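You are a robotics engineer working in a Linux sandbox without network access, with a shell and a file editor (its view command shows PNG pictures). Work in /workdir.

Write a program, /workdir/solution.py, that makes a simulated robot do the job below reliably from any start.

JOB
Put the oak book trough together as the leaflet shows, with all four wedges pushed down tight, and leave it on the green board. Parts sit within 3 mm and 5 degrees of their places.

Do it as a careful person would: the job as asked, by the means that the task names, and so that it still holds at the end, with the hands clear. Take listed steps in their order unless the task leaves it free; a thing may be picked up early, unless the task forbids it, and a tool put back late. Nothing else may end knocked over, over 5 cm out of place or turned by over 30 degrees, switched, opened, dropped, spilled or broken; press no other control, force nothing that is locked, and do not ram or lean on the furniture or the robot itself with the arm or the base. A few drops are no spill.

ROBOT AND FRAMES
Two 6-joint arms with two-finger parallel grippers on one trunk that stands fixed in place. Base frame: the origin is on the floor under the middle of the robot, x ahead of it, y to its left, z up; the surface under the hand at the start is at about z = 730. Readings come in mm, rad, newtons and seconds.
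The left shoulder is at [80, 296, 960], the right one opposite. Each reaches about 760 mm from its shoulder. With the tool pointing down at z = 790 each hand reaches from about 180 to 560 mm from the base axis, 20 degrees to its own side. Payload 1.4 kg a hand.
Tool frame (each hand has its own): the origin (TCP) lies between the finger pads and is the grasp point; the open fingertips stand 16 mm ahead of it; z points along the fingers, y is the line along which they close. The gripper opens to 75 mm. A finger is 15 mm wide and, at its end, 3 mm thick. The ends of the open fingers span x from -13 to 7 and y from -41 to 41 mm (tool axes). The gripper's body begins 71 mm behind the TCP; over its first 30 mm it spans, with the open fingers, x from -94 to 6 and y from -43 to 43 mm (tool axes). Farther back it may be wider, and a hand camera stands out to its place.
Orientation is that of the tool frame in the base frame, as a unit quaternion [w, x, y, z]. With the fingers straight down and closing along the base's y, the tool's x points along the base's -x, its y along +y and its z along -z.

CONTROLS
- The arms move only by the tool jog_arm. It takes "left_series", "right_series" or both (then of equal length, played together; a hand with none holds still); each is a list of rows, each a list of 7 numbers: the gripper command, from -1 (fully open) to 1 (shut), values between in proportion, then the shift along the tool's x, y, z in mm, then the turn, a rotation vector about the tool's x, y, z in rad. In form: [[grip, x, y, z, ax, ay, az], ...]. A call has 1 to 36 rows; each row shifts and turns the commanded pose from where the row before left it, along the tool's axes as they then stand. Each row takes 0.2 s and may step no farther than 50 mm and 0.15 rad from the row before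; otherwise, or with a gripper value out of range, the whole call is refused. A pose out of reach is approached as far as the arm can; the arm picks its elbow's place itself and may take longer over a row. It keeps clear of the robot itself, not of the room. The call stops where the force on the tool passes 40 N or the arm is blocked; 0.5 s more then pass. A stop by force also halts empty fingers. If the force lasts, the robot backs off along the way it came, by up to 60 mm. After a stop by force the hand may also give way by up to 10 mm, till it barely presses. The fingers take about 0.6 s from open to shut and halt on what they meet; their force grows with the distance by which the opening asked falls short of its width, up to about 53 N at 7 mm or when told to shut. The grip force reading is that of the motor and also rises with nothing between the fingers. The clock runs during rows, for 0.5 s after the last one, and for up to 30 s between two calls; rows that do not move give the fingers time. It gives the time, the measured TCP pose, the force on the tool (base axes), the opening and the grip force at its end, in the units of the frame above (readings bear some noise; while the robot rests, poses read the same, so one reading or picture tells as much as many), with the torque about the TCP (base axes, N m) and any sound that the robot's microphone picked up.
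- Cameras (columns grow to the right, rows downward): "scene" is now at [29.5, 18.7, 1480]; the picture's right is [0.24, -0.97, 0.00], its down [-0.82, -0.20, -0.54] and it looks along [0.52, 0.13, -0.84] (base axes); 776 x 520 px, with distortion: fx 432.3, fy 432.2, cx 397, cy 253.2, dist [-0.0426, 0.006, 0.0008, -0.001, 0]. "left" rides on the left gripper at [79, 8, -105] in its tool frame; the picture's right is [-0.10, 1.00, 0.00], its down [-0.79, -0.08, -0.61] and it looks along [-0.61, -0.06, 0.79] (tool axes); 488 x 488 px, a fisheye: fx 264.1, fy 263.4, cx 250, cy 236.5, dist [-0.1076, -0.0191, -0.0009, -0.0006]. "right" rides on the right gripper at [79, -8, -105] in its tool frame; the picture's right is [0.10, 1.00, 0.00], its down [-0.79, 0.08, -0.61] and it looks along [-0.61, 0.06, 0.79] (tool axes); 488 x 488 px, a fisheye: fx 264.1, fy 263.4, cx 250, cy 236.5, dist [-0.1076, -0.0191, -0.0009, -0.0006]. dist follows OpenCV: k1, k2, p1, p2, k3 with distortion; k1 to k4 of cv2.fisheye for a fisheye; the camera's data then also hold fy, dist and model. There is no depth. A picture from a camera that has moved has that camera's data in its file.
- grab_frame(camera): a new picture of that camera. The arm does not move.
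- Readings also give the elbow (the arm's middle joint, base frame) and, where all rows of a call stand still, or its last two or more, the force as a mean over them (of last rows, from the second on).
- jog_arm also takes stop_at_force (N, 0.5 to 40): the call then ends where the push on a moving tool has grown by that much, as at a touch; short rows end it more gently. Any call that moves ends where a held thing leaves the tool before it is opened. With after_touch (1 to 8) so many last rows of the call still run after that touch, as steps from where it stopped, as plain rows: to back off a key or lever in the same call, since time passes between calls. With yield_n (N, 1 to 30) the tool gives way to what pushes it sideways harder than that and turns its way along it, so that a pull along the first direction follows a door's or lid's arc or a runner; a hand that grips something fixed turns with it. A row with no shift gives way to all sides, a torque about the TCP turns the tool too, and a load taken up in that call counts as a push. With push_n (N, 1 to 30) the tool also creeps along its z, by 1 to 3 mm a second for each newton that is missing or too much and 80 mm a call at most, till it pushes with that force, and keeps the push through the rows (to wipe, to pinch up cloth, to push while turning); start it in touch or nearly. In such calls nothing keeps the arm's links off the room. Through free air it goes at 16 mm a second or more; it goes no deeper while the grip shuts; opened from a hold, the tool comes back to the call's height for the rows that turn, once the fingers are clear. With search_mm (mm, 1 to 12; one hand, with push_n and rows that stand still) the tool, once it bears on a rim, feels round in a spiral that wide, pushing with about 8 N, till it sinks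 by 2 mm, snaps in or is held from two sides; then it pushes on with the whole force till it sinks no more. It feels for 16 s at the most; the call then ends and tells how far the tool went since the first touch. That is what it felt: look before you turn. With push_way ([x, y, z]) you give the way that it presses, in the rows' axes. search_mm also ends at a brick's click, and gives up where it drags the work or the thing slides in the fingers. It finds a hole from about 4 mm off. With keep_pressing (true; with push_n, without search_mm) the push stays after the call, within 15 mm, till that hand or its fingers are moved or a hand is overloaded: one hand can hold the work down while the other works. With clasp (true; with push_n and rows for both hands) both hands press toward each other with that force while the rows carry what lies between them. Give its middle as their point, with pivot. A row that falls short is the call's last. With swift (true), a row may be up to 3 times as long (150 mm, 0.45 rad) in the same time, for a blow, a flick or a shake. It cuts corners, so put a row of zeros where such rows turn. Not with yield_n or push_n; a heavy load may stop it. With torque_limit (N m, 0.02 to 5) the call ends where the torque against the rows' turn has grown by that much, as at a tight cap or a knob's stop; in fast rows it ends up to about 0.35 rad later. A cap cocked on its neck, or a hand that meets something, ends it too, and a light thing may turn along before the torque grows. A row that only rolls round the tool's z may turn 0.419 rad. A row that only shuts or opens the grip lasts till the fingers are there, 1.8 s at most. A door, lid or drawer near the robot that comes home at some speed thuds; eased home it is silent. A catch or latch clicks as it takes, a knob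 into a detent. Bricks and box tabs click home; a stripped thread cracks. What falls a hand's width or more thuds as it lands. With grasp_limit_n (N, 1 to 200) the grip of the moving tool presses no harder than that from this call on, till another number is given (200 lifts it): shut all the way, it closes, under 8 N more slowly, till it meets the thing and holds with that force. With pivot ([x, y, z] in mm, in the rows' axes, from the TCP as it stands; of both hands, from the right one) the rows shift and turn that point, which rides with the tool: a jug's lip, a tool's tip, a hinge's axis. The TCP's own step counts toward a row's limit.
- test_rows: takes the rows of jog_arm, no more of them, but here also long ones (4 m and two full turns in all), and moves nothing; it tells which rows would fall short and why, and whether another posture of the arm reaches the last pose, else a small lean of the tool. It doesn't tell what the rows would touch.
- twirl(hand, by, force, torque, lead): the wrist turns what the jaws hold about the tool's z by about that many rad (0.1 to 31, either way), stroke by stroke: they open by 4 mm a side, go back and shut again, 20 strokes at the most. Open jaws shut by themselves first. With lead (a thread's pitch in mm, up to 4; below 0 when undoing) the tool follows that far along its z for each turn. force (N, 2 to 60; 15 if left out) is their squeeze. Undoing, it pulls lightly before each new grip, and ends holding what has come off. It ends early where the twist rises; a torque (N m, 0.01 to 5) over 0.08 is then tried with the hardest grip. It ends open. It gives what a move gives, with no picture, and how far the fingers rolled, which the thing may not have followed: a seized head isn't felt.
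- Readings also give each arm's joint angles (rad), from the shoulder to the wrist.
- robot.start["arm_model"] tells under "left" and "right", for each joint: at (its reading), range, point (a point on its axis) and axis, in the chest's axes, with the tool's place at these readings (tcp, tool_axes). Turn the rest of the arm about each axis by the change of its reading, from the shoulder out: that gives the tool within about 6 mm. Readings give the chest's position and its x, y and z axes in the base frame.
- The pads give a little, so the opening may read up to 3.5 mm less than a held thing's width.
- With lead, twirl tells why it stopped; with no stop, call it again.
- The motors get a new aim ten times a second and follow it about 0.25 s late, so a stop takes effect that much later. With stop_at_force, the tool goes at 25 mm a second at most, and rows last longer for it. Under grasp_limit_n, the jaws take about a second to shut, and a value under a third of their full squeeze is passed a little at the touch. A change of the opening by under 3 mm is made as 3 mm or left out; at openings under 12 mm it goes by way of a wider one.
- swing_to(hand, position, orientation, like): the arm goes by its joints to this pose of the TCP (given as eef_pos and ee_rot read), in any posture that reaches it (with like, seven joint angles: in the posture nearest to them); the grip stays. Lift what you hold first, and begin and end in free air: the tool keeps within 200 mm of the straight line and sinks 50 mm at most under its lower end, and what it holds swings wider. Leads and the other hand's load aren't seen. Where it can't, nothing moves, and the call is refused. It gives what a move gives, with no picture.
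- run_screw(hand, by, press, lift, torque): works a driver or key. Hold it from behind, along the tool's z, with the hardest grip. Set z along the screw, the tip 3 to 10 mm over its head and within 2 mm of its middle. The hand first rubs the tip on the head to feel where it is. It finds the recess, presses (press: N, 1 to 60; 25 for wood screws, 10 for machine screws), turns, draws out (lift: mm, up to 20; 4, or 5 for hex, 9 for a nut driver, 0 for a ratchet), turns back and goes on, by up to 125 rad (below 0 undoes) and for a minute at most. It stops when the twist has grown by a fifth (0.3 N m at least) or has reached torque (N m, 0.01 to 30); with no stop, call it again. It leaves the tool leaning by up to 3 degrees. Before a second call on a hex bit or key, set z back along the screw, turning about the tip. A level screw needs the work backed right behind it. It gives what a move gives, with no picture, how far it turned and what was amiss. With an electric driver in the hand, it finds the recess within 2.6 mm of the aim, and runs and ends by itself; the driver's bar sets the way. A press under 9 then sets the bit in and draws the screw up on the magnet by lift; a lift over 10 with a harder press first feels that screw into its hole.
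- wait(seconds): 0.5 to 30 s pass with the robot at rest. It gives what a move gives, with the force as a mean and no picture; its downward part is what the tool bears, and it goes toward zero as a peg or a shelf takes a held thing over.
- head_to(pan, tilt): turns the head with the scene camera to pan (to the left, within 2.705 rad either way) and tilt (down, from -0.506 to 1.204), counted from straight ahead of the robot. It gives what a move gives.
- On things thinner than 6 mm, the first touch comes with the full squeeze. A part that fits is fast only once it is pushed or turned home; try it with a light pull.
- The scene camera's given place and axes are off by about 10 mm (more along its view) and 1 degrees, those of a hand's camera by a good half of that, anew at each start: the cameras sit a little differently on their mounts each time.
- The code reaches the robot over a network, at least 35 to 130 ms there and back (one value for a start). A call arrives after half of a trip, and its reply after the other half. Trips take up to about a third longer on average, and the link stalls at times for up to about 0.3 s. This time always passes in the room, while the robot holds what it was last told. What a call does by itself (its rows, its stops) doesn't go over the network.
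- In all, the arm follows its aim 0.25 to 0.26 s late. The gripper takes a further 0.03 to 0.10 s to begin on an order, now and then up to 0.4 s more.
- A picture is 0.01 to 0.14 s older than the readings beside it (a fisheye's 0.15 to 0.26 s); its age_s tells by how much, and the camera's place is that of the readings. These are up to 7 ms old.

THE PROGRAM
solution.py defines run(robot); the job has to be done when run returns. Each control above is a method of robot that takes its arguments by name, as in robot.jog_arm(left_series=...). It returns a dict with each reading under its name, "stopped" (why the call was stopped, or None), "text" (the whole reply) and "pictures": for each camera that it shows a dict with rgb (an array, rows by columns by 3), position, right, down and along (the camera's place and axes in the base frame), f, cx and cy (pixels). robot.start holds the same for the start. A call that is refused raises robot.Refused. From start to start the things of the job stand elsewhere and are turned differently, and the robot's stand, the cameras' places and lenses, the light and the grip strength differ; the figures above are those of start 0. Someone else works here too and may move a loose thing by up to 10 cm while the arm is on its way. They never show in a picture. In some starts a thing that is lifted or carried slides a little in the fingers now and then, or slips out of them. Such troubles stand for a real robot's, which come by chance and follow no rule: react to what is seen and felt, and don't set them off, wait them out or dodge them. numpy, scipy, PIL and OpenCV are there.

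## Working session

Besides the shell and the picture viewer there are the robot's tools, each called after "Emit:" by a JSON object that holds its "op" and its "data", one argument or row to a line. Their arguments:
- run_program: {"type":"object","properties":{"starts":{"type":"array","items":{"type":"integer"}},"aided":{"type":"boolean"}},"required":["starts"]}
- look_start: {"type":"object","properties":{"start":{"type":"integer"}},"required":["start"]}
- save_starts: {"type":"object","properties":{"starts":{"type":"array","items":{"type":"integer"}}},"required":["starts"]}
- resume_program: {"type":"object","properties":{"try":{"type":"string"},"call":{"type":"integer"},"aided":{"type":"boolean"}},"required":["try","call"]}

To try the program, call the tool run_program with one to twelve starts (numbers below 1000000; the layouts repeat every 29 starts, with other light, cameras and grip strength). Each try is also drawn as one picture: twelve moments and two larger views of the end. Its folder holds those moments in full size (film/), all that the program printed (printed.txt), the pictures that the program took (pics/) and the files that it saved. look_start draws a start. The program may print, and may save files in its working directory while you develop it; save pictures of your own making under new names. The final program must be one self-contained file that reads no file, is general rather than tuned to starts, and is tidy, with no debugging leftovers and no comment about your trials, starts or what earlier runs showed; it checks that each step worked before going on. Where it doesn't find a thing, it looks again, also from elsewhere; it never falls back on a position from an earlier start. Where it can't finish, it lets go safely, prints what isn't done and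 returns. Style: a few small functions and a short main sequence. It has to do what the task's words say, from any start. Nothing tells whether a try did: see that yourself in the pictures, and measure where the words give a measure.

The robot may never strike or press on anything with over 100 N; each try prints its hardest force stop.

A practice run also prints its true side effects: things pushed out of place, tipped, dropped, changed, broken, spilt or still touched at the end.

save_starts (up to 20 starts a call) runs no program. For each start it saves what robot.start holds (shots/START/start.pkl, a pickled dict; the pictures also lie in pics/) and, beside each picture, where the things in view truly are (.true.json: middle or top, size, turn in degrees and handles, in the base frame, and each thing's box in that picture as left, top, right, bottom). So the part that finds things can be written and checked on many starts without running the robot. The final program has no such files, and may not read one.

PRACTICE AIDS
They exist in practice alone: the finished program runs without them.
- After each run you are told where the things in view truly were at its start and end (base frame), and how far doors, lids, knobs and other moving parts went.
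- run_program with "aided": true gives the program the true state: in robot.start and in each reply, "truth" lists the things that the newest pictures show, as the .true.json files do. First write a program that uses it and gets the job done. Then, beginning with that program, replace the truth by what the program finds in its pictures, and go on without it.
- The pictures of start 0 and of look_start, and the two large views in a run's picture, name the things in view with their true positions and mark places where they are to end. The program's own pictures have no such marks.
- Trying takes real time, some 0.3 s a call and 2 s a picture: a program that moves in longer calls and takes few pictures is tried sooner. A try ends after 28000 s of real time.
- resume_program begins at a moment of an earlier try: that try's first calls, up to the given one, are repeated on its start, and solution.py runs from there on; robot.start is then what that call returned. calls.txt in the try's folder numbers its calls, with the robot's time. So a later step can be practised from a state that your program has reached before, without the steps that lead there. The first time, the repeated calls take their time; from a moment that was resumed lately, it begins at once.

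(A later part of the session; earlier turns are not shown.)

View /tmp/m.png

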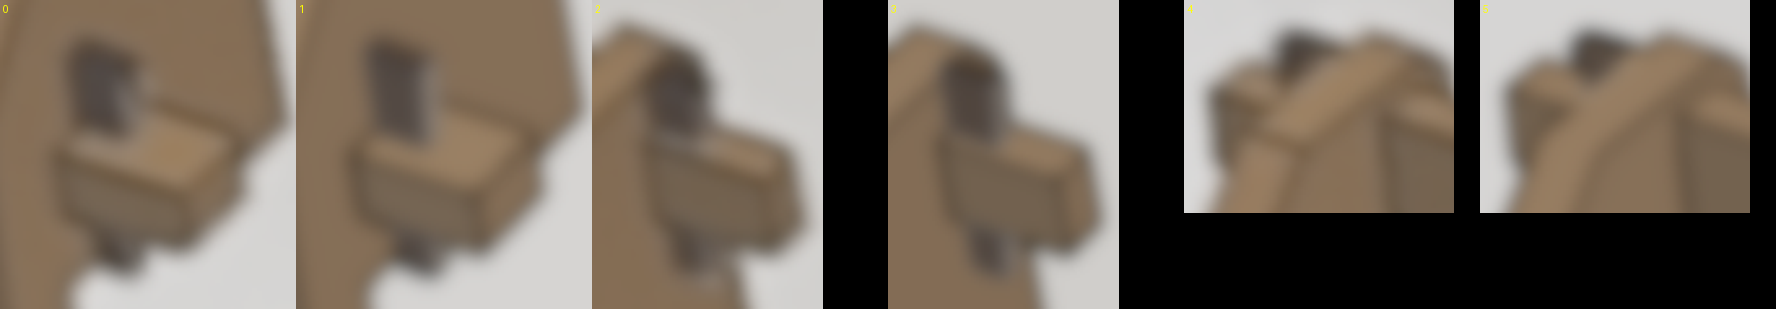

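```bash
cd /workdir/src; wc -l *; cat b_kit.py e_hand.py j_wedge.py z_main.py
```

```text
  134 a_geom.py
   71 b_kit.py
  221 c_see.py
   39 d_kin.py
  234 e_hand.py
  153 f_bench.py
  131 f_find.py
  172 g_move.py
  290 h_grip.py
  190 i_join.py
  159 j_wedge.py
   89 z_main.py
 1883 total


# ---------------------------------------------------------------- the kit
# Part axes, as in the finished trough: x to the back, y to the left, z up.

TABLE_Z, BOARD_Z = 730.0, 740.0
SHOULDER, TIP = 110.0, 164.0
ENTRY = TIP - SHOULDER
END_HALF = 9.0
SLOT_Y, SLOT_HALF = (126.2, 142.7), 4.2
MORTISE = {"shelf": (-21.0, 39.2), "rail": (45.2, 105.7)}
TENON = {"shelf": (16.0, 9.0), "rail": (9.0, 12.0)}
BODY = {"shelf": (29.0, 9.0), "rail": (9.0, 22.0)}
WEDGE_LENGTH, TIGHT = 64.0, 45.0
POCKETS = (-60, -20, 20, 60)
WEIGHT = {"shelf": 2.0, "rail": 1.5, "end": 1.8, "block": 1.1, "wedge": 0.05}


def bar_shape(kind):
    (w, h), (a, b) = BODY[kind], TENON[kind]
    tenons = np.vstack([box((-a, a), (1.5 - TIP, TIP - 1.5), (-b, b)), box((1.5 - a, a - 1.5), (-TIP, TIP), (1.5 - b, b - 1.5))])
    slots = [box((-SLOT_HALF, SLOT_HALF), np.multiply(SLOT_Y, s), (-b, b)) for s in (1, -1)]
    return Shape([box((-w, w), (-SHOULDER, SHOULDER), (-h, h)), tenons], slots)


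def end_shape():
    faces = (-END_HALF, END_HALF)
    outline = [(x, y, z) for x, z in ((-70, 0), (70, 0), (70, 125), (60, 135), (0, 135), (-70, 70)) for y in faces]
    holes = [np.vstack([box((-40, 40), faces, [0]), box((-40, 25), faces, [11.3])])]
    for kind, (x, z) in MORTISE.items():
        a, b = np.add(TENON[kind], 0.6)
        holes.append(box((x - a, x + a), faces, (z - b, z + b)))
    return Shape([np.array(outline, float)], holes)


SHAPES = {
    "board": Shape([box((-165, 165), (-380, 380), (-1, 0))], colour="green", pitch=4),
    "shelf": bar_shape("shelf"),
    "rail": bar_shape("rail"),
    "end": end_shape(),
    "block": Shape([box((-85, 85), (-22, 22), (0, 30))], colour="pale"),
    "wedge": Shape([np.vstack([box((-x, x), (-y, y), [z]) for x, y, z in
                               ((3, 4.1, 0), (3.8, 4.85, 0.8), (3.8, 8.35, 63.2), (3, 7.6, WEDGE_LENGTH))])], colour="dark", pitch=1),
}


def seat_of(kind):
    """Where a bar or the right end sits, in the axes of the left end."""
    if kind == "end":
        return shift(y=-2 * (SHOULDER + END_HALF))
    return shift(MORTISE[kind][0], -SHOULDER - END_HALF, MORTISE[kind][1])


def slot_of(kind, side, depth=TIGHT, short=0.0):
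    """A wedge whose tip is so far down its slot, in the axes of a bar that is so far short of home.

    At first its head leans away from the end; lower down its tip keeps away from the mortise's rim."""
    middle, lean = (np.interp(depth, (8, 22, TIGHT), values) for values in ((135.5, 136.6, 135.35), (7, 2, 3.2)))
    return shift(0, side * (middle + short / 2), TENON[kind][1]) @ spin(X, -lean * side) @ shift(z=-depth)


def finger_shape(sign):
    levels = [box((back, 7), (0, sign * thick), [z]) for z, back, thick in
              ((15, -6, 1.3), (-5, -22.5, 4.8), (-14, -28, 6.5), (-37, -43, 16), (-51.5, -57, 22), (-64, -57, 22))]
    return Shape([np.vstack(pair) for pair in zip(levels, levels[1:])], colour="grey")


FINGERS = {sign: finger_shape(sign) for sign in (1, -1)}
PALM = Shape([box((-94, 6), (-43, 43), (-101, -65))], pitch=10)
FINGER_POINTS = np.vstack([box(np.linspace(back, 7, int(-back / 12) + 2), (0, thick), [z]) for z, back, thick in
                           ((16, -7, 3), (6, -15, 4), (-5, -24, 5), (-15, -33, 7), (-26, -44, 12), (-38, -58, 17), (-52, -98, 22))])


# ---------------------------------------------------------------- the hands

FRICTION = np.array([7, 23, 18, 10, 14, 9]) * 1e-3
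FIRST_LEAD = 1.15 * np.array([FRICTION, FRICTION])
JITTER = np.array([1.2, 3, 3.5, 1.7, 1.3, 1.5]) * 1e-3
STIFFNESS = np.array([80, 80, 80, 10, 10, 10]) * 1e3
SUBSETS = [np.flatnonzero(s) for s in itertools.product((0, 1), repeat=6)][1:]


class Trouble(Exception):
    """A step did not go as it should; `part` is one that has to be found again."""

    def __init__(self, message, part=None):
        super().__init__(message)
        self.part = part


def read_pose(reply, side):
    w, x, y, z = reply[side + "_ee_rot"]
    return pose(reply[side + "_eef_pos"], Rotation.from_quat([x, y, z, w]).as_matrix())


class Hand(Thing):
    """An arm with its gripper and camera. Its pose is the true one, as far as the pictures have shown it."""

    def __init__(self, robot, side):
        super().__init__(side + " hand", read_pose(robot.start, side))
        self.robot, self.side, self.sign = robot, side, SIDES[side]
        self.attach(None, 6, 2)
        self.other, self.seen_at = None, self.at
        self.camera = Thing(side, camera_pose(robot.start["pictures"][side]))
        self.camera.attach(self, 4.5, 0.5)
        self.fingers = {s: Thing("finger", self.T, FINGERS[s], self) for s in (1, -1)}
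        self.palm = Thing("palm", self.T, PALM, self)
        self.aim, self.grip, self.burden, self.unbent = self.T, -1.0, None, None
        self.load, self.hold, self.width, self.standing, self.firm = None, None, 0.0, False, False
        self.lead = FIRST_LEAD.copy()
        self.bias, self.base, self.offsets = np.zeros(12), np.eye(4), np.zeros(6)
        self.doubt = np.diag(np.r_[[0.04] * 6, [12] * 3, [0.03] * 3]) ** 2
        self.update(robot.start)

    def update(self, reply):
        self.reply, self.opening = reply, reply[self.side + "_opening"]
        self.q = joints_for(self.side, read_pose(reply, self.side))[0]
        self.place(self.pose_at(self.q))
        for s, finger in self.fingers.items():
            finger.place(self.T @ shift(y=s * self.opening / 2))

    def pose_at(self, q):
        return self.base @ links(self.side, q + self.offsets)[-1]

    def joints(self, T):
        q, stretch = joints_for(self.side, inv(self.base) @ T)
        q = q - self.offsets
        return q, min(stretch, joints_for(self.side, links(self.side, q)[-1])[1])

    def jacobian(self, point, q):
        T = self.pose_at(q)
        return lever(point - T[:3, 3]) @ np.column_stack([gap(T, self.pose_at(q + 1e-4 * e)) / 1e-4 for e in np.eye(6)])

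    def expect(self):
        """Before a picture: the farther the hand has gone since the last one, the less of what that showed still holds."""
        far, self.seen_at = min(norm(self.at - self.seen_at) / 100, 1), self.at
        if not self.burden:
            self.offsets = self.offsets + (0.1 + 0.3 * far) * (self.bias[:6] - self.offsets)
        self.place(self.pose_at(self.q))
        self.attach(None, 3 + 3 * far, 1 + far)

    def learn(self, unloaded):
        """Takes in a measured pose: the arm's joint offsets and the lie of its base follow from it."""
        foot = shift(60, 300 * self.sign, 900)
        if unloaded:
            miss = gap(self.base @ links(self.side, self.q + self.bias[:6])[-1], self.T)
            H = np.hstack([self.jacobian(self.at, self.q), lever(self.at - foot[:3, 3])])
            gain = self.doubt @ H.T @ np.linalg.inv(H @ self.doubt @ H.T + np.diag([4.0] * 3 + [0.016] * 3) ** 2)
            self.bias += gain @ miss
            self.doubt -= gain @ H @ self.doubt
            self.base = moved(foot, self.bias[6:]) @ inv(foot)
        self.offsets = joints_for(self.side, inv(self.base) @ self.T)[0] - self.q

    def rows(self, aims):
        """The rows that take the arm's aim through these joint angles."""
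        rows = []
        for q in aims:
            for T in between(self.aim, links(self.side, q)[-1], 42):
                step, self.aim = inv(self.aim) @ T, T
                rows.append([self.grip, *step[:3, 3].tolist(), *rotvec(step).tolist()])
        return rows

    def relax(self):
        """Makes the arm's aim the pose where it stands."""
        self.aim = read_pose(self.reply, self.side)
        with contextlib.suppress(self.robot.Refused):
            self.update(self.robot.swing_to(hand=self.side, position=self.reply[self.side + "_eef_pos"], orientation=self.reply[self.side + "_ee_rot"]))

    def bend(self, q, forces):
        """How far the aim has to lie from joint angles q to put forces (base axes) on points that ride with the tool."""
        T = self.pose_at(q)
        J = self.jacobian(T[:3, 3], q)
        return sum(force @ (lever(apply(T @ inv(self.T), point) - T[:3, 3]) @ J)[:3] for point, force in forces) / STIFFNESS

    def droop(self, q):
        """The bend that bears the load and puts the burden on it. A load that stands on the board is only kept upright."""
        if not self.load:
            return np.zeros(6)
        forces = [(apply(p.T, p.shape.corners.mean(0)), WEIGHT[p.name] * Z) for p in self.load.family()]
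        if self.standing:
            forces.append((self.load.at, -Z - sum(force for _, force in forces)))
        if self.burden:
            forces.append((apply(self.T, self.burden[0]), self.burden[1]))
        return self.bend(q, forces)

    def sag(self, q):
        return (self.lead[0] - self.lead[1]) * 0.35 + self.droop(q)

    def aims(self, path):
        """Aims that take the arm through these joint angles, each joint led by its friction, and let it rest at the last."""
        steps = np.diff([self.q] + list(path), axis=0)
        aims = [q + self.sag(q) + 0.8 * FRICTION * np.tanh(step / 0.002) for q, step in zip(path, steps)]
        return aims + [aims[-1], path[-1] + self.sag(path[-1])]

    def follow(self, path):
        play({self: self.aims(path)})

    def glide(self, T, step=12):
        glide({self: T}, step)

    def nudge(self, T, point, weights):
        """One short pulse toward a nearby pose, on the joints that do it most surely. Gives whether it moved any."""
        J = weights @ self.jacobian(point, self.q)
        miss = weights @ lever(point - self.at) @ gap(self.T, T)
        doubt = 0.1 * np.sum(J ** 2, axis=0)
        options = [(miss @ miss, np.zeros(6))]
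        for some in SUBSETS:
            step, part = np.zeros(6), J[:, some]
            step[some] = np.linalg.solve(part.T @ part + np.diag(doubt[some]), part.T @ miss)
            options.append((np.sum((J @ step - miss) ** 2) + doubt @ step ** 2 + np.sum((part * JITTER[some]) ** 2), step))
        step = min(options, key=lambda o: o[0])[1] * 1.1
        if not step.any():
            return False
        way, before = np.sign(step), self.q
        used = ((way < 0).astype(int), np.arange(6))
        pulse = self.droop(before) + way * self.lead[used] + step + step.clip(-0.008, 0.008)
        play({self: [before + np.where(way == 0, self.sag(before), pulse), before + step + self.sag(before)]})
        went = self.q - before
        short = 0.7 * (np.abs(step) - went * way)
        self.lead[used] += np.abs(way) * np.where(went * way < 0.001, np.maximum(short, 0.002), short).clip(-0.008, 0.008)
        crept = (way == 0) * (went - went.clip(-0.003, 0.003))
        self.lead = (self.lead + np.outer((-1, 1), crept.clip(-0.008, 0.008))).clip(0.3 * FRICTION, 2.5 * FRICTION)
        return True

    def settle(self, T, within, point=None, axes=np.eye(3), tries=8):
        """Nudges till a point that rides with the tool is where pose T has it, within so many mm along the axes and degrees about them."""
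        tip = apply(inv(self.T), self.at if point is None else point)
        weights = np.kron(np.diag([1, np.degrees(1)]), axes.T) / np.reshape(within, (-1, 1))
        for _ in range(tries):
            point = apply(self.T, tip)
            if norm(weights @ lever(point - self.at) @ gap(self.T, T)) < 1 or not self.nudge(T, point, weights):
                break

    def set_opening(self, mm):
        self.grip = float(np.clip(1 - mm / 37.5, -1, 1))
        send({self: [[self.grip, 0, 0, 0, 0, 0, 0]] * 3})

    def balls(self, T, opening):
        """Centres and radii of balls that stand for the gripper, camera, wrist and forearm at a tool pose."""
        elbow, forearm, wrist, _ = (self.base @ P for P in links(self.side, joints_for(self.side, inv(self.base) @ T)[0]))
        camera = apply(inv(self.T) @ self.camera.T, -20 * Z)
        fingers = FINGER_POINTS + [0, opening / 2, 0]
        half = max(43, opening / 2 + 22) - 12
        palm = box(np.linspace(-85, -5, 5), np.linspace(-half, half, 5), (-76, -90))
        groups = [(apply(T, np.vstack([fingers, fingers * [1, -1, 1]])), 0), (apply(T, palm), 13),
                  (apply(T, box([-44], [0], (-115, -140))), 32), (apply(T, [camera]), 19),
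                  (apply(T, np.linspace(camera, (-15, 0, -121), 6)), 6), ([wrist[:3, 3]], 44),
                  (np.linspace(forearm[:3, 3], elbow[:3, 3], 6), 42)]
        return np.vstack([g for g, _ in groups]), np.concatenate([np.full(len(g), r) for g, r in groups])


def send(series):
    """Sends each hand its rows. Both hands are read afterwards, since one may have pushed the other."""
    hand = next(iter(series))
    reply = hand.robot.jog_arm(**{h.side + "_series": rows for h, rows in series.items()})
    hand.update(reply)
    hand.other.update(reply)
    return reply


def play(aims):
    """Takes the aims of one hand or both through joint angles, one every 0.2 s."""
    series = {hand: hand.rows(path) for hand, path in aims.items()}
    count, first = max(map(len, series.values())), next(iter(aims))
    for k in range(0, count, 36):
        reply = send({hand: (rows + [[hand.grip, 0, 0, 0, 0, 0, 0]] * (count - len(rows)))[k:k + 36] for hand, rows in series.items()})
        if reply["stopped"] or "out of reach" in reply["text"]:
            for hand in (first, first.other):  # a stop resets the aims of both arms
                hand.relax()
            raise Trouble(f"the arm was stopped: {reply['stopped'] or 'out of reach'}")


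def glide(goals, step):
    """Takes one hand or both straight to their goals, so many mm a row."""
    play({hand: hand.aims([hand.joints(P)[0] for P in between(hand.T, T, step)]) for hand, T in goals.items()})


def brace(hands, point, force):
    """From their next move on, the first hand puts a force (base axes) on a point and the second holds against it."""
    for hand, sign in zip(hands, (1, -1)):
        hand.unbent = hand.unbent if hand.burden else hand.offsets
        hand.burden = apply(inv(hand.T), point), sign * force


def let_up(hands):
    """The hands that are braced stop pressing together, and stay where they are."""
    goals = {hand: hand.T for hand in hands if hand.burden}
    for hand in goals:
        hand.burden, hand.offsets = None, hand.unbent
    if goals:
        glide(goals, 12)


def push(hands, point, force, sway=0.0):
    """The first hand bears on a point with a force for a moment, by bending its soft joints, and the second holds against it.

    With sway, a side force circles round the force's line and grows to so many newtons."""
    def aim(hand, force):
        bend = hand.bend(hand.q, [(point, force)])
        return hand.q + hand.sag(hand.q) + bend + FRICTION * np.tanh(bend / FRICTION)
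    way = force / norm(force)
    side = np.cross(way, X) / norm(np.cross(way, X))
    circles = [force + sway * (k + 6) / 23 * apply(spin(way, 60 * k), side) for k in range(18 * bool(sway))]
    for forces in ([force * k / 4 for k in range(1, 5)] + circles + [force] * 2, [force * 0.6, force * 0.3, 0 * force, 0 * force]):
        play({hand: [aim(hand, sign * f) for f in forces] for hand, sign in zip(hands, (1, -1))})


# ---------------------------------------------------------------- wedges


def wedge_poses(T, kind, side):
    """The tool poses that it takes to wedge a bar that lies at pose T."""
    tight = T @ slot_of(kind, side) @ HEAD_GRASP[side]
    return [T @ slot_of(kind, side, -30) @ shift(y=25 * side) @ HEAD_GRASP[side], tight, tight @ shift(z=-65)]


def move_block(bench, T):
    fetch(bench, bench.right, bench.block)
    put_down(bench, bench.right, T)


def draw_wedge(bench):
    """The right hand draws the nearest wedge from the block; it first turns the block its way where it has to."""
    right, block = bench.right, bench.block
    wedges = sorted((w for w in bench.wedges if bench.host(w) is block), key=lambda w: w.at[0])
    holds = [LOW_GRASP if side > 0 else HEAD_GRASP[side] for side in (1, -1) for bar in bench.bars if not bench.wedge_in(bar, side)]

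    def ratings(T):
        for wedge, grasp in zip(wedges, holds):
            P = T @ inv(block.T) @ wedge.T @ grasp
            yield from ease(bench, right, [P, P @ shift(z=-65), shift(z=40) @ P], WEDGE_OPENING, block.family())
    if min(ratings(block.T)) < 0.5:
        fetch(bench, right, block)
        place, _ = choose(spots(bench, block, (-8, -16, -24, -35, 0)),
                          lambda T: itertools.chain(ratings(T), ease(bench, right, [carry_to(right, T) @ shift(z=-back) for back in (0, 33)], 68)))
        move_block(bench, place)
    take(bench, right, wedges[0], holds[0])
    del bench.joints[wedges[0]]
    lift(bench, right, 40)


def lay_by(bench, bar):
    """The left hand lays the work down where it can get at the bar's left slot."""
    left, end = bench.left, bench.ends[0]

    def ratings(T):
        return ease(bench, left, wedge_poses(T @ inv(end.T) @ bar.T, bar.name, 1), WEDGE_OPENING, end.lineage()[-1].family())
    if left.load is end or min(ratings(end.T)) < 0.2:
        fetch(bench, left, end)
        place, _ = choose(spots(bench, end, (0, 10, 20)), lambda T: itertools.chain(
            (1.5 * r for r in ratings(resting(bench, end, T))), ease(bench, left, [carry_to(left, resting(bench, end, T))])))
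        put_down(bench, left, place)


def hand_over(bench, giver, taker):
    """The taker gets the wedge by its head, from whichever side the giver leaves free."""
    wedge, grasp = giver.load, HEAD_GRASP[taker.sign]
    holds = [spin(Z, turn) @ inv(wedge.T) @ giver.T for turn in (0, 180)]
    turns = [spin(Z, yaw) @ spin(axis, lean) for lean in (0, 35, -35, 70, -70) for axis in (X, Y)[not lean:] for yaw in (0, 20, -20, 50, -50, 90, -90)]
    places = [(bench.board.T @ shift(x, y, z) @ turn, hold) for turn in turns for z in (70, 110, 160)
              for hold in holds if hold[:3, 2] @ grasp[:3, 2] < 0.4
              for x in (-40, 0, -80, 40, -130) for y in (-100, -60, -140, -20, -180, 20, 60, -220)]

    def ratings(option):
        T, hold = option
        yield from ease(bench, giver, [T @ hold, T @ hold @ shift(z=-45)])
        yield from ease(bench, taker, [T @ grasp, T @ grasp @ shift(z=-65)], WEDGE_OPENING, [wedge])
    best, rating = choose(places, ratings)
    if rating < 0:
        raise Trouble("the wedge cannot be handed over as it is held", wedge)
    place, hold = best
    wedge.place(giver.T @ inv(hold))
    make_way(bench, taker, place @ hold)
    travel(bench, giver, place @ hold)
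    bench.look(giver)
    check_hold(giver)
    take(bench, taker, wedge, grasp)
    taker.standing = False
    release(bench, giver)


def pick_up(bench, hand, wedge):
    """The hand takes a loose wedge by its head if that stands on its tip within reach; else the other hand fetches it."""
    head = HEAD_GRASP[hand.sign]
    grasp, rating = best_grasp(bench, hand, wedge, wedge.T, [head, spin(Z, 180) @ head])
    if wedge.T[2, 2] > 0.7 and rating > 0.2:
        wedge.place(wedge.T @ grasp @ inv(head))
        take(bench, hand, wedge, head)
    else:
        hand = hand.other
        fetch(bench, hand, wedge)
    lift(bench, hand, 40)


def supply_wedge(bench, hand, bar):
    """Gets a wedge into the hand, held by its head: one that is already loose, else one from the block."""
    if hand.load in bench.wedges and off_by(hand, hand.load.T @ HEAD_GRASP[hand.sign]) > 15:
        set_aside(bench, hand)
    loose = [w for w in bench.wedges if w not in bench.joints]
    if not loose:
        draw_wedge(bench)
    if hand is bench.left and hand.load not in bench.wedges:
        lay_by(bench, bar)
    if not any(h.load in bench.wedges for h in bench.hands):
        pick_up(bench, hand, loose[0])
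    if hand.load not in bench.wedges:
        hand_over(bench, hand.other, hand)


def in_slot(bench, bar, side, depth):
    """The pose of a wedge that is so far down the bar's slot on that side."""
    return bar.T @ slot_of(bar.name, side, depth, ENTRY - sunk(bar, bench.ends[side < 0], side))


def start_wedge(bench, hand, bar):
    """Starts the wedge that the hand holds into the bar's slot on its side."""
    side, target = hand.sign, functools.partial(in_slot, bench, bar, hand.sign)
    make_way(bench, hand.other, carry_to(hand, target(-20)))
    travel(bench, hand, carry_to(hand, target(-30) @ shift(y=25 * side)))
    hand.firm = False
    bench.look(hand)
    check_hold(hand)
    hand.firm = True  # against the dark slot the wedge shows badly, so this last free view of it has to do
    hand.glide(carry_to(hand, target(-10) @ shift(y=4 * side)), 6)
    if not any(feed(bench, [hand], target, (0, 0, 0), aside * (0.8, side)) for aside in ASIDES):
        hand.glide(carry_to(hand, target(-25)), 5)
        raise Trouble("the wedge does not enter")
    bench.joints[hand.load] = bar, slot_of(bar.name, side)


def drive(bench, hand, bar):
    """Leads the held wedge down the outer side of its slot, then pushes it tight, a little toward the trough so as not to tip that."""
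    wedge, side, hand.firm = hand.load, hand.sign, True
    for k, newtons in enumerate((9, 14, 18, 14, 18)):
        axes = flat(bar.T)[:3, :3]
        if bench.height(wedge) > 8:
            if k:
                hand.glide(shift(z=4) @ hand.T)
            brace([hand], wedge.at, axes @ (0, 0.8 * side, -1.5))
            depths = np.arange(TIGHT, TIGHT - bench.height(wedge), -3)[::-1]
            hand.follow([hand.joints(carry_to(hand, in_slot(bench, bar, side, depth)))[0] for depth in depths])
            let_up([hand])
        push([hand], apply(wedge.T, (0, 0, 58)), newtons * axes @ (0, -0.14 * side, -1), 3.0 * (k > 2))
        bench.look(hand)
        check_hold(hand)
        if k and bench.height(wedge) < 1:
            break
    if bench.height(wedge) > 3:
        raise Trouble("the wedge does not go down")


def fasten(bench, hand, bar):
    """Wedges the bar tight on the hand's side."""
    wedge = bench.wedge_in(bar, hand.sign)
    if wedge:
        if hand.load:
            set_aside(bench, hand)
        take(bench, hand, wedge, HEAD_GRASP[hand.sign])
    else:
        supply_wedge(bench, hand, bar)
        start_wedge(bench, hand, bar)
    drive(bench, hand, bar)
    bench.tight.append(hand.load)
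    release(bench, hand)


# ---------------------------------------------------------------- the job


def open_steps(bench):
    """What is still to do, in the leaflet's order: words, function and arguments."""
    (left, right), (shelf, rail), right_end = bench.hands, bench.bars, bench.ends[1]
    order = [(shelf, None), (shelf, left), (rail, None), (rail, left), (right_end, None), (shelf, right), (rail, right)]
    if right_end in bench.joints:  # the left wedges work loose while the bars hang on them, so they get a second push
        order.sort(key=lambda step: step[1] is left)
    for part, hand in order:
        wedged = bench.wedge_in(part, 1) if part in bench.bars else any(bench.wedge_in(bar, -1) for bar in bench.bars)
        if hand and bench.wedge_in(part, hand.sign) not in bench.tight:
            yield f"wedging the {part.name} on the {hand.side}", fasten, hand, part
        elif not hand and (part not in bench.joints or (shortfall(bench, part) > 4 and not wedged)):
            yield f"putting the {part.name} on", join, part
    home = bench.block_home
    if home is not None and (norm(bench.block.at - home[:3, 3]) > 25 or abs(heading(inv(home) @ bench.block.T)) > 18):
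        yield "putting the wedge block back", move_block, home


def get_clear(bench, hand, keep=False):
    """Takes a hand away from the work. It keeps what it holds only if told to, and only in free air."""
    part = hand.load
    let_up(bench.hands)
    if has_dropped(hand):
        hand.load = None
        bench.lost.append(part)
        if part not in bench.joints:
            T = resting(bench, part, flat(part.T)) if part.name == "end" else part.T
            part.place(shift(z=BOARD_Z - corners_of(bench, part, T)[:, 2].min()) @ T)
        bench.relink()
    if hand.load in bench.joints:
        release(bench, hand)
    elif hand.load and (hand.standing or not keep):
        set_aside(bench, hand)
    elif not hand.load and clearance(bench, hand, hand.T) < 25:
        hand.set_opening(hand.opening + 14)
        hand.glide(hand.T @ shift(z=-40))
    park(bench, hand)


def recover(bench, afresh):
    """Clears the view and finds again what is not where it was thought to be; if it can, before a load is put down near that."""
    for hand in sorted(bench.hands, key=lambda h: bool(h.load) and not has_dropped(h)):
        hand.lead = FIRST_LEAD.copy()
        keep = not afresh and hand.load in bench.wedges and hand.load not in bench.lost
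        if hand.load and not hand.other.load and not has_dropped(hand) and not hand.standing and set(bench.lost) - {hand.load}:
            with contextlib.suppress(Trouble):
                find_again(bench)
        get_clear(bench, hand, keep)
    find_again(bench)


def assemble(bench):
    """Does the open steps one after the other, and takes stock after any trouble."""
    tries, troubled = collections.Counter(), False
    while steps := list(open_steps(bench)):
        words, step, *arguments = steps[0]
        tries[words] += 1
        if tries[words] > 8:
            raise Trouble(f"{words} fails again and again")
        try:
            if troubled:
                recover(bench, tries[words] > 3)
                troubled = False
                tries[words] -= 1
            else:
                step(bench, *arguments)
        except Trouble as trouble:
            print(f"While {words}: {trouble}")
            bench.lost += [trouble.part] * bool(trouble.part)
            troubled = True


def run(robot):
    bench = Bench(robot)
    try:
        survey(bench)
        assemble(bench)
    except (Trouble, robot.Refused) as trouble:
        print("Stopped:", trouble)
    for hand in (bench.right, bench.left):
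        try:
            get_clear(bench, hand)
        except (Trouble, robot.Refused):
            hand.set_opening(75)
    print("Not done: " + "; ".join(words) if (words := [s[0] for s in open_steps(bench)]) else "The trough is together and wedged.")
```

```bash
cd /workdir/src; cat f_bench.py i_join.py; cat /tmp/h1.py /tmp/h3.py /tmp/cap.py
```

```text
# ---------------------------------------------------------------- the bench: what is where

NOWHERE = shift(z=-1e4)
# The point that a joined part turns about.
PIVOTS = {"shelf": (0, 119, 0), "rail": (0, 119, 0), "end": (-21, 0, 39), "wedge": (0, 0, 36)}
# For each kind of joint: how far it may stray between two looks, and its lower and upper limits (mm, degrees).
PLAY = {"loose": ((0.2, 1, 0.2, 1, 0.3, 1), (-0.3, -48, -0.3, -4, -2, -4), (0.3, 0, 0.3, 4, 2, 4)),
        "wedged": ((0.2, 0.4, 0.2, 1, 0.3, 0.7), (-0.3, -2, -0.3, -4, -2, -3), (0.3, 0, 0.3, 4, 2, 3)),
        "framed": ((0.2, 0.4, 0.2, 0.1, 0.3, 0.1), (-0.4, -2.5, -0.4, -0.2, -1, -0.2), (0.4, 2.5, 0.4, 0.2, 1, 0.2)),
        "pocket": ((0.1,) * 6, (-0.2,) * 6, (0.2,) * 6),
        "slot": ((0.2, 0.3, 0.4, 0.7, 0.4, 0.5), (-0.4, -1, -2, -4, -2, -3), (0.4, 1.5, 40, 4, 2, 3))}


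def misfit(part, target, point=(0, 0, 0)):
    """How far a point of the part is from where the target pose has it, and its turn in degrees, in the target's axes."""
    off = inv(target) @ part.T
    return np.r_[apply(off, point) - point, np.degrees(rotvec(off))]


def sunk(bar, end, side):
    """How far the bar's tenon on that side (1: left) reaches into or through the end."""
    return END_HALF + side * apply(inv(end.T) @ bar.T, (0, side * TIP, 0))[1]


def share_found(things):
    """What share of these things' outlines the last pictures showed, and how much of them was in view."""
    in_view = sum(t.in_view for t in things)
    return sum(t.found * t.in_view for t in things) / max(in_view, 1), in_view


class Bench:
    """The robot's hands and cameras, the board and the parts."""

    def __init__(self, robot):
        self.robot = robot
        self.left, self.right = self.hands = Hand(robot, "left"), Hand(robot, "right")
        self.left.other, self.right.other = self.right, self.left
        self.head = Thing("head", camera_pose(robot.start["pictures"]["scene"]))
        self.head.attach(None, 0.5, 0.05)
        self.head.camera = Thing("scene", self.head.T, parent=self.head)
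        self.board = Thing("board", shift(z=BOARD_Z), SHAPES["board"])
        self.parts = [Thing(name, NOWHERE, SHAPES[name]) for name in ("shelf", "rail", "end", "end", "block")]
        self.shelf, self.rail, *self.ends, self.block = self.parts
        self.bars = self.shelf, self.rail
        self.wedges = [Thing("wedge", shift(x, 0, 5), SHAPES["wedge"]) for x in POCKETS]
        self.parts += self.wedges
        self.joints = {wedge: (self.block, wedge.T) for wedge in self.wedges}
        self.tight, self.lost, self.views, self.block_home = [], [], [], None
        self.relink()

    def seats(self, part):
        """Where a part can be joined: each host with the part's pose in its axes."""
        if part in self.wedges:
            return [(self.block, shift(x, 0, 5)) for x in POCKETS] + [(bar, slot_of(bar.name, s)) for bar in self.bars for s in (1, -1)]
        if part is self.ends[1]:
            return [(self.shelf, inv(seat_of("shelf")) @ seat_of("end"))]
        return [(self.ends[0], seat_of(part.name))] if part in self.bars else []

    def wedge_in(self, bar, side):
        return next((w for w in self.wedges if self.host(w) is bar and self.joints[w][1][1, 3] * side > 0), None)

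    def host(self, part):
        return self.joints.get(part, [None])[0]

    def height(self, wedge):
        """How far a wedge stands above its seat."""
        host, seat = self.joints[wedge]
        return misfit(wedge, host.T @ seat)[2]

    def joint(self, part):
        """A joined part's host, its seat there and its play. Between two standing ends the rail keeps parallel to the shelf."""
        host, seat = self.joints[part]
        if part in self.wedges:
            return host, seat, PLAY["pocket" if host is self.block else "slot"]
        if part is self.rail and self.ends[1] in self.joints and self.right.load is not self.ends[1]:
            return self.shelf, inv(seat_of("shelf")) @ seat, PLAY["framed"]
        return host, seat, PLAY["wedged" if self.wedge_in(part, 1) in self.tight else "loose"]

    def view(self, camera):
        return View(self.robot.grab_frame(camera=camera.name)["pictures"][camera.name], camera)

    def blockers(self):
        return [t for hand in self.hands for t in (hand.palm, *hand.fingers.values())]

    def relink(self):
        """Hangs each part on what bears it: a hand, a part that it is joined to, or the board."""
        loads = {hand.load: hand for hand in self.hands if hand.load}
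        joints = {part: self.joint(part) for part in self.joints}
        for part in self.parts:
            part.attach(None, 0, 0)
        hung = list(loads)
        for root in list(loads) + self.parts:
            if root in loads:
                give = 0.1 if loads[root].firm else 1.5
                root.attach(loads[root], (give, 0.4, give), (0.5, give, 0.5), loads[root].T)
            elif root in hung:
                continue
            else:
                root.rest()
                hung.append(root)
            chain = [] if root in self.wedges else [root]
            for near in chain:
                for part, (host, seat, (stray, *limits)) in joints.items():
                    far = {part: host, host: part}.get(near)
                    if far and far not in hung:
                        point = PIVOTS[part.name]
                        frame = host.T @ seat @ pose(point)
                        off = misfit(part, host.T @ seat, point).clip(*limits)
                        motion = frame @ pose(off[:3], np.radians(off[3:])) @ inv(part.T @ pose(point))
                        far.place((motion if far is part else inv(motion)) @ far.T)
                        far.attach(near, stray[:3], stray[3:], frame)
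                        hung.append(far)
                        chain.append(far)

    def look(self, *eyes):
        """Takes pictures with these hands or the head, and brings their poses and those of the parts in line with them."""
        views = self.views = [self.view(eye.camera) for eye in eyes]
        hands = [hand for hand in self.hands if hand in eyes or hand.load]
        for hand in hands:
            hand.expect()
        self.relink()
        free = sorted({*eyes, *hands, *self.parts}, key=lambda t: (len(t.lineage()), t.name))

        def restore(state):
            for thing, (T, thing.found, thing.in_view) in state.items():
                thing.place(T)

        def explain(scale, reaches):
            share = fit(views, [self.board] + self.parts, {t: t.freedom(scale) for t in free}, self.blockers(), reaches)
            return share, {t: (t.T, t.found, t.in_view) for t in free}
        before = {t: (t.T, t.found, t.in_view) for t in free}
        share, best = explain(1, FINE)
        if share < 0.85:
            restore(before)
            other_share, other = explain(2.5, COARSE + FINE)
            share, best = (other_share, other) if other_share > share + 0.03 else (share, best)
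        restore(best)
        for root, drop in itertools.product([p for p in self.parts if p.parent not in self.parts], (0, 18, 36)):
            found, in_view = share_found(root.family())
            may_slide = root.parent and root not in self.wedges
            if found < 0.7 and in_view > 30 and (may_slide or not (drop or root.parent and root.parent.firm)):  # it may have been pushed, or have slid in the fingers
                root.place(shift(z=-drop) @ root.T)
                others = [p for p in self.parts if p not in root.family()]
                fit(views, root.family(), {root: root.freedom(8)}, others + self.blockers(), COARSE + FINE)
                other_share, other = explain(1, FINE[2:])
                if other_share > share and (np.array(share_found(root.family())) > (found + 0.15, 0.7 * in_view)).all():
                    share, best = other_share, other
                restore(best)
        for hand in hands:
            hand.learn(share > 0.8 and not hand.load)
        return share


# ---------------------------------------------------------------- tenons into mortises

# How far off a nose may be as it is led in, and at first (mm, degrees).
TENON_AIM, WEDGE_AIM, ROUGH_AIM = np.array([(0.9, 1.1, 0.9, 1.8, 1.2, 1.8), (0.6, 1.2, 0.8, 2.2, 1.8, 1.8), (3, 3, 3, 1.3, 1.3, 1.3)])
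# Where a nose is aimed in one attempt after the other: across the board's length and square to that (mm).
ASIDES = np.array([(0, 0), (0, 0), (-1.4, 0), (0, 1.6), (1.4, 0), (0, -1.6)])


def feed(bench, hands, target, nose, aside, slide=None):
    """Tries to lead the nose of the first hand's load into its hole while the second holds against it; gives whether it is in.

    `target(depth)` is the load's pose that many mm in. A miss along `slide` has to be taken out by force."""
    hand, part = hands[0], hands[0].load
    axis, within, eyes = (-Z, WEDGE_AIM, hands) if part in bench.wedges else (Y, TENON_AIM, (*hands, bench.head))
    off, strain, waiting = pose(aside[0] * X + aside[1] * np.cross(X, axis)), 0, within + np.r_[2 * np.abs(axis), 0, 0, 0]

    def aim(depth, within, tries):
        hand.settle(carry_to(hand, target(depth) @ off), within, apply(part.T, nose), part.T[:3, :3], tries)

    def miss_at(depth, off):
        bench.look(*eyes)
        check_hold(hand)
        miss = misfit(part, target(depth) @ off, nose)
        if norm(miss[:3]) > 45:
            raise Trouble(f"the hole for the {part.name} is not where it was")
        return miss
    for k in range(6):
        miss = miss_at(-3, off)
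        if (np.abs(miss) < waiting).all():
            break
        if norm(miss[:3]) > 12:
            hand.glide(carry_to(hand, target(-8)), 4)
        if slide is None:
            aim(-3, ROUGH_AIM, 3)
        elif k:
            strain -= 0.25 * np.clip(miss[:3] @ slide, -3, 3)
            brace(hands, apply(part.T, nose), strain * part.T[:3, :3] @ slide)
            glide({h: h.T for h in hands}, 12)
        aim(-3, 0.8 * waiting, 6)
    lead = hand.lead.copy()  # what is learnt in contact does not hold in free air
    aim(3.5, within, 5)
    hand.lead = lead
    for newtons in (2, 3.5, 5):
        push(hands, apply(part.T, nose), newtons * part.T[:3, :3] @ axis, 2.2 if part in bench.wedges else 1.5)
        miss = miss_at(0, np.eye(4))[:3]
        depth, beside = miss @ axis, np.abs(miss - axis * (miss @ axis))
        if not 0 < depth < 3.5 or (beside > 2.5 * within[:3]).any():
            break
    let_up(hands)
    if depth > 3.5 and norm(beside) < 9:
        return True
    aim(-6, ROUGH_AIM, 3)
    return False


def tipped(T, degrees):
    """An end at pose T, tipped about the outer edge of its feet."""
    return T @ shift(y=END_HALF) @ spin(X, degrees) @ shift(y=-END_HALF)


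def bring_together(bench, part):
    """With the part in the right hand and the left end in the left, takes both to where they can be joined and wedged."""
    (left, right), end = bench.hands, bench.ends[0]
    work = [p for p in bench.parts if p in end.family()]

    def held(T):
        return tipped(T, -4) if part.name == "end" else resting(bench, end, T)

    def approach(T):
        way = [(0, ENTRY + y) for y in (18, -54, 40, 0, -18, -36)] + [(50, ENTRY + 40), (100, ENTRY + 40)] * (part.name == "rail")
        return [carry_to(right, held(T) @ seat_of(part.name) @ shift(-x, -y)) for x, y in way]

    def ratings(T):
        yield 1 if on_board(bench, apply(T @ seat_of(part.name), part.shape.corners)) else -1
        if part.name == "end":
            for hand, kind in itertools.product(bench.hands, MORTISE):
                yield from ease(bench, hand, wedge_poses(T @ seat_of(kind), kind, hand.sign)[hand is left:], WEDGE_OPENING, work + [part])
        else:
            poses = wedge_poses(T @ spin(X, 6) @ seat_of(part.name), part.name, 1)
            yield from (max(r, 0.6) for r in ease(bench, left, poses, WEDGE_OPENING, work + [part]))
        yield from ease(bench, right, approach(T), skip=work)
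        yield from ease(bench, left, [carry_to(left, held(T))], skip=[part])
    site, rating = choose(spots(bench, end, (0, -10, 10, -20)), ratings)
    if rating < 0:
        raise Trouble(f"there is no room to put the {part.name} on")
    make_way(bench, right, carry_to(left, held(site)), approach(site)[2])
    stand(bench, left, held(site))
    travel(bench, right, approach(flat(end.T))[0])


def start_bar(bench, bar):
    """Starts the shelf's or the rail's tenon in the left end. At the touch, the shoulder's play lets it stray to the back."""
    def target(depth):
        return bench.ends[0].T @ seat_of(bar.name) @ shift(y=depth - ENTRY)
    if not any(feed(bench, bench.hands[::-1], target, (0, TIP, 0), aside - (0.7, 0)) for aside in ASIDES):
        raise Trouble(f"the {bar.name} does not enter")


def level(bench):
    """The left hand tips the left end till the bars' free tips stand a little higher than in the finished trough."""
    left, end = bench.left, bench.ends[0]
    for _ in range(5):
        bench.look(*bench.hands, bench.head)
        low = min(apply(bar.T, (0, -TIP, 0))[2] - BOARD_Z - MORTISE[bar.name][1] for bar in bench.bars)
        if 6 < low < 17:
            return
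        tilt = np.degrees(end.T[2, 1] + (low - 11) / 283)
        left.settle(carry_to(left, tipped(flat(end.T), tilt)), (2.5, 2.5, 2.5, 0.5, 0.5, 0.5), end.at, tries=4)


def stray(bar, end):
    """How far beyond its play a tenon that has entered seems to lie from the middle of its mortise: an error of seeing."""
    off = apply(inv(end.T) @ bar.T, (0, sunk(bar, end, -1) / 2 - TIP, 0))[[0, 2]] - MORTISE[bar.name]
    return (off - off.clip(-0.6, 0.6)).clip(-1.5, 1.5)


def start_end(bench, end):
    """Starts the right end on both tenons: held aslant, it takes up the one that hangs lower first."""
    host, asides = bench.ends[0], {bar: itertools.cycle(ASIDES @ [(1.1, -1.1), (1, 1)]) for bar in bench.bars}

    def slanted(depth):
        lead = -10 if len(out) == 2 else np.clip(8 - depth, 0, 13)
        mouth = pose(apply(bar.T, (0, depth - TIP, 0)), host.T[:3, :3])
        return mouth @ pose(turn=np.cross(way, Y) * lead / (way @ way)) @ shift(-x, -END_HALF, -z)
    for _ in range(9):
        out = [bar for bar in bench.bars if sunk(bar, end, -1) < 3]
        if not out:
            return
        if len(out) == 2:
            level(bench)
        bar = min(out, key=lambda b: misfit(b, host.T @ seat_of(b.name), (0, -TIP, 0))[2])
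        other, (x, z) = bench.bars[bar is bench.shelf], MORTISE[bar.name]
        way = seat_of(other.name)[:3, 3] - seat_of(bar.name)[:3, 3]
        aside, slide = (next(asides[bar]), None) if other in out else (next(asides[bar]) - stray(other, end), way / norm(way))
        feed(bench, bench.hands[::-1], slanted, (x, END_HALF, z), aside, slide)
    raise Trouble("the right end does not take up both tenons")


def shortfall(bench, part):
    """How far a bar or the right end is from its shoulders."""
    if part in bench.bars:
        return ENTRY - sunk(part, bench.ends[0], 1)
    return ENTRY - min(sunk(bar, part, -1) for bar in bench.bars)


def press_home(bench, part):
    """Both hands slide the part up to its shoulders, pressing against each other as hard as it takes."""
    (left, right), end = bench.hands, bench.ends[0]
    site, tilt = flat(end.T), np.degrees(end.T[2, 1])
    x, z = MORTISE.get(part.name, (12, 72))
    newtons, short, right.standing = 1.5, shortfall(bench, part), False
    for _ in range(14):
        wanted = max(short - 12, -3)
        T = tipped(site, tilt * max(wanted, 0) / ENTRY) if part.name == "end" else resting(bench, end, site)
        brace((right, left), apply(end.T, (x, -END_HALF, z)), newtons * T[:3, 1])
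        glide({left: carry_to(left, T), right: carry_to(right, T @ seat_of(part.name) @ shift(y=-wanted))}, 4)
        bench.look(left, right)
        check_hold(right)
        before, short = short, shortfall(bench, part)
        if short < 0.8 or (short < 3 and before - short < 0.4 and newtons > 4.5):
            break
        newtons = np.clip(newtons + np.clip((short - wanted) / 4, -1, 2), 1, 12)
    right.standing = part.name == "end"
    let_up(bench.hands)
    bench.look(left, right)


def join(bench, part):
    """Puts the shelf, the rail or the right end onto what the left hand holds by the left end."""
    (left, right), end = bench.hands, bench.ends[0]
    fetch(bench, right, part)
    if part not in bench.joints and right.standing:
        lift(bench, right, 8 if part.name == "end" else 25)
    fetch(bench, left, end)
    if part not in bench.joints:
        bring_together(bench, part)
        try:
            (start_bar if part in bench.bars else start_end)(bench, part)
        except Trouble:
            let_up(bench.hands)
            right.glide(carry_to(right, part.T @ shift(y=-30)), 5)
            raise
        bench.joints[part] = bench.seats(part)[0]
    press_home(bench, part)
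    release(bench, right)
    if part.name == "end":
        bench.tight.clear()
        release(bench, left)
import glob,re,collections
out=collections.defaultdict(list)
for r in sorted(glob.glob('runs/03[3-9]_*')+glob.glob('runs/04*_*')):
    try: L=open(r+'/log.txt').read().split('\n')
    except: continue
    s=int(r.split('start')[1]); seq=[]; cur=None
    for l in L:
        m=re.match(r'drive (\w+) hand (\w+)',l)
        if m: key='w%s%s'%(m[2][0],'+1' if m[1]=='left' else '-1'); cur=[key]; seq.append(cur)
        elif l.startswith(('release','PRINT')): cur=None
        elif cur and (m:=re.search(re.escape(cur[0])+r' (-?[\d.]+)',l)): cur.append(float(m[1]))
    out[s%29].append('%s '%r[5:].replace('_start','/')+' | '.join('%s %s'%(c[0][1:3],'%.0f>%.0f'%(c[1],c[-1]) if len(c)>1 else '') for c in seq[:9]))
for k in sorted(out):
    for o in out[k]: print(k,o)
import glob,re,collections,numpy as np
for r in sorted(glob.glob('runs/03[3-9]_*')+glob.glob('runs/040_*')):
    try: P=open(r+'/printed.txt').read()
    except: continue
    if 'together and wedged' not in P: continue
    W=[]
    for l in open(r+'/truth.txt'):
        if 'dark wedge' in l:
            W.append(np.array(re.search(r'\[([^\]]*)\]',l)[1].split(),float))
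    fin=[]
    for w in W[::-1]:
        if all(np.linalg.norm((w-f)[:2])>40 for f in fin): fin.append(w)
        if len(fin)==4: break
    fin.sort(key=lambda w:(w[2]>810,-w[1]))
    print(r[5:],[int(w[2]) for w in fin],end=' ; ')
CAP[:]=[1500,5]
```

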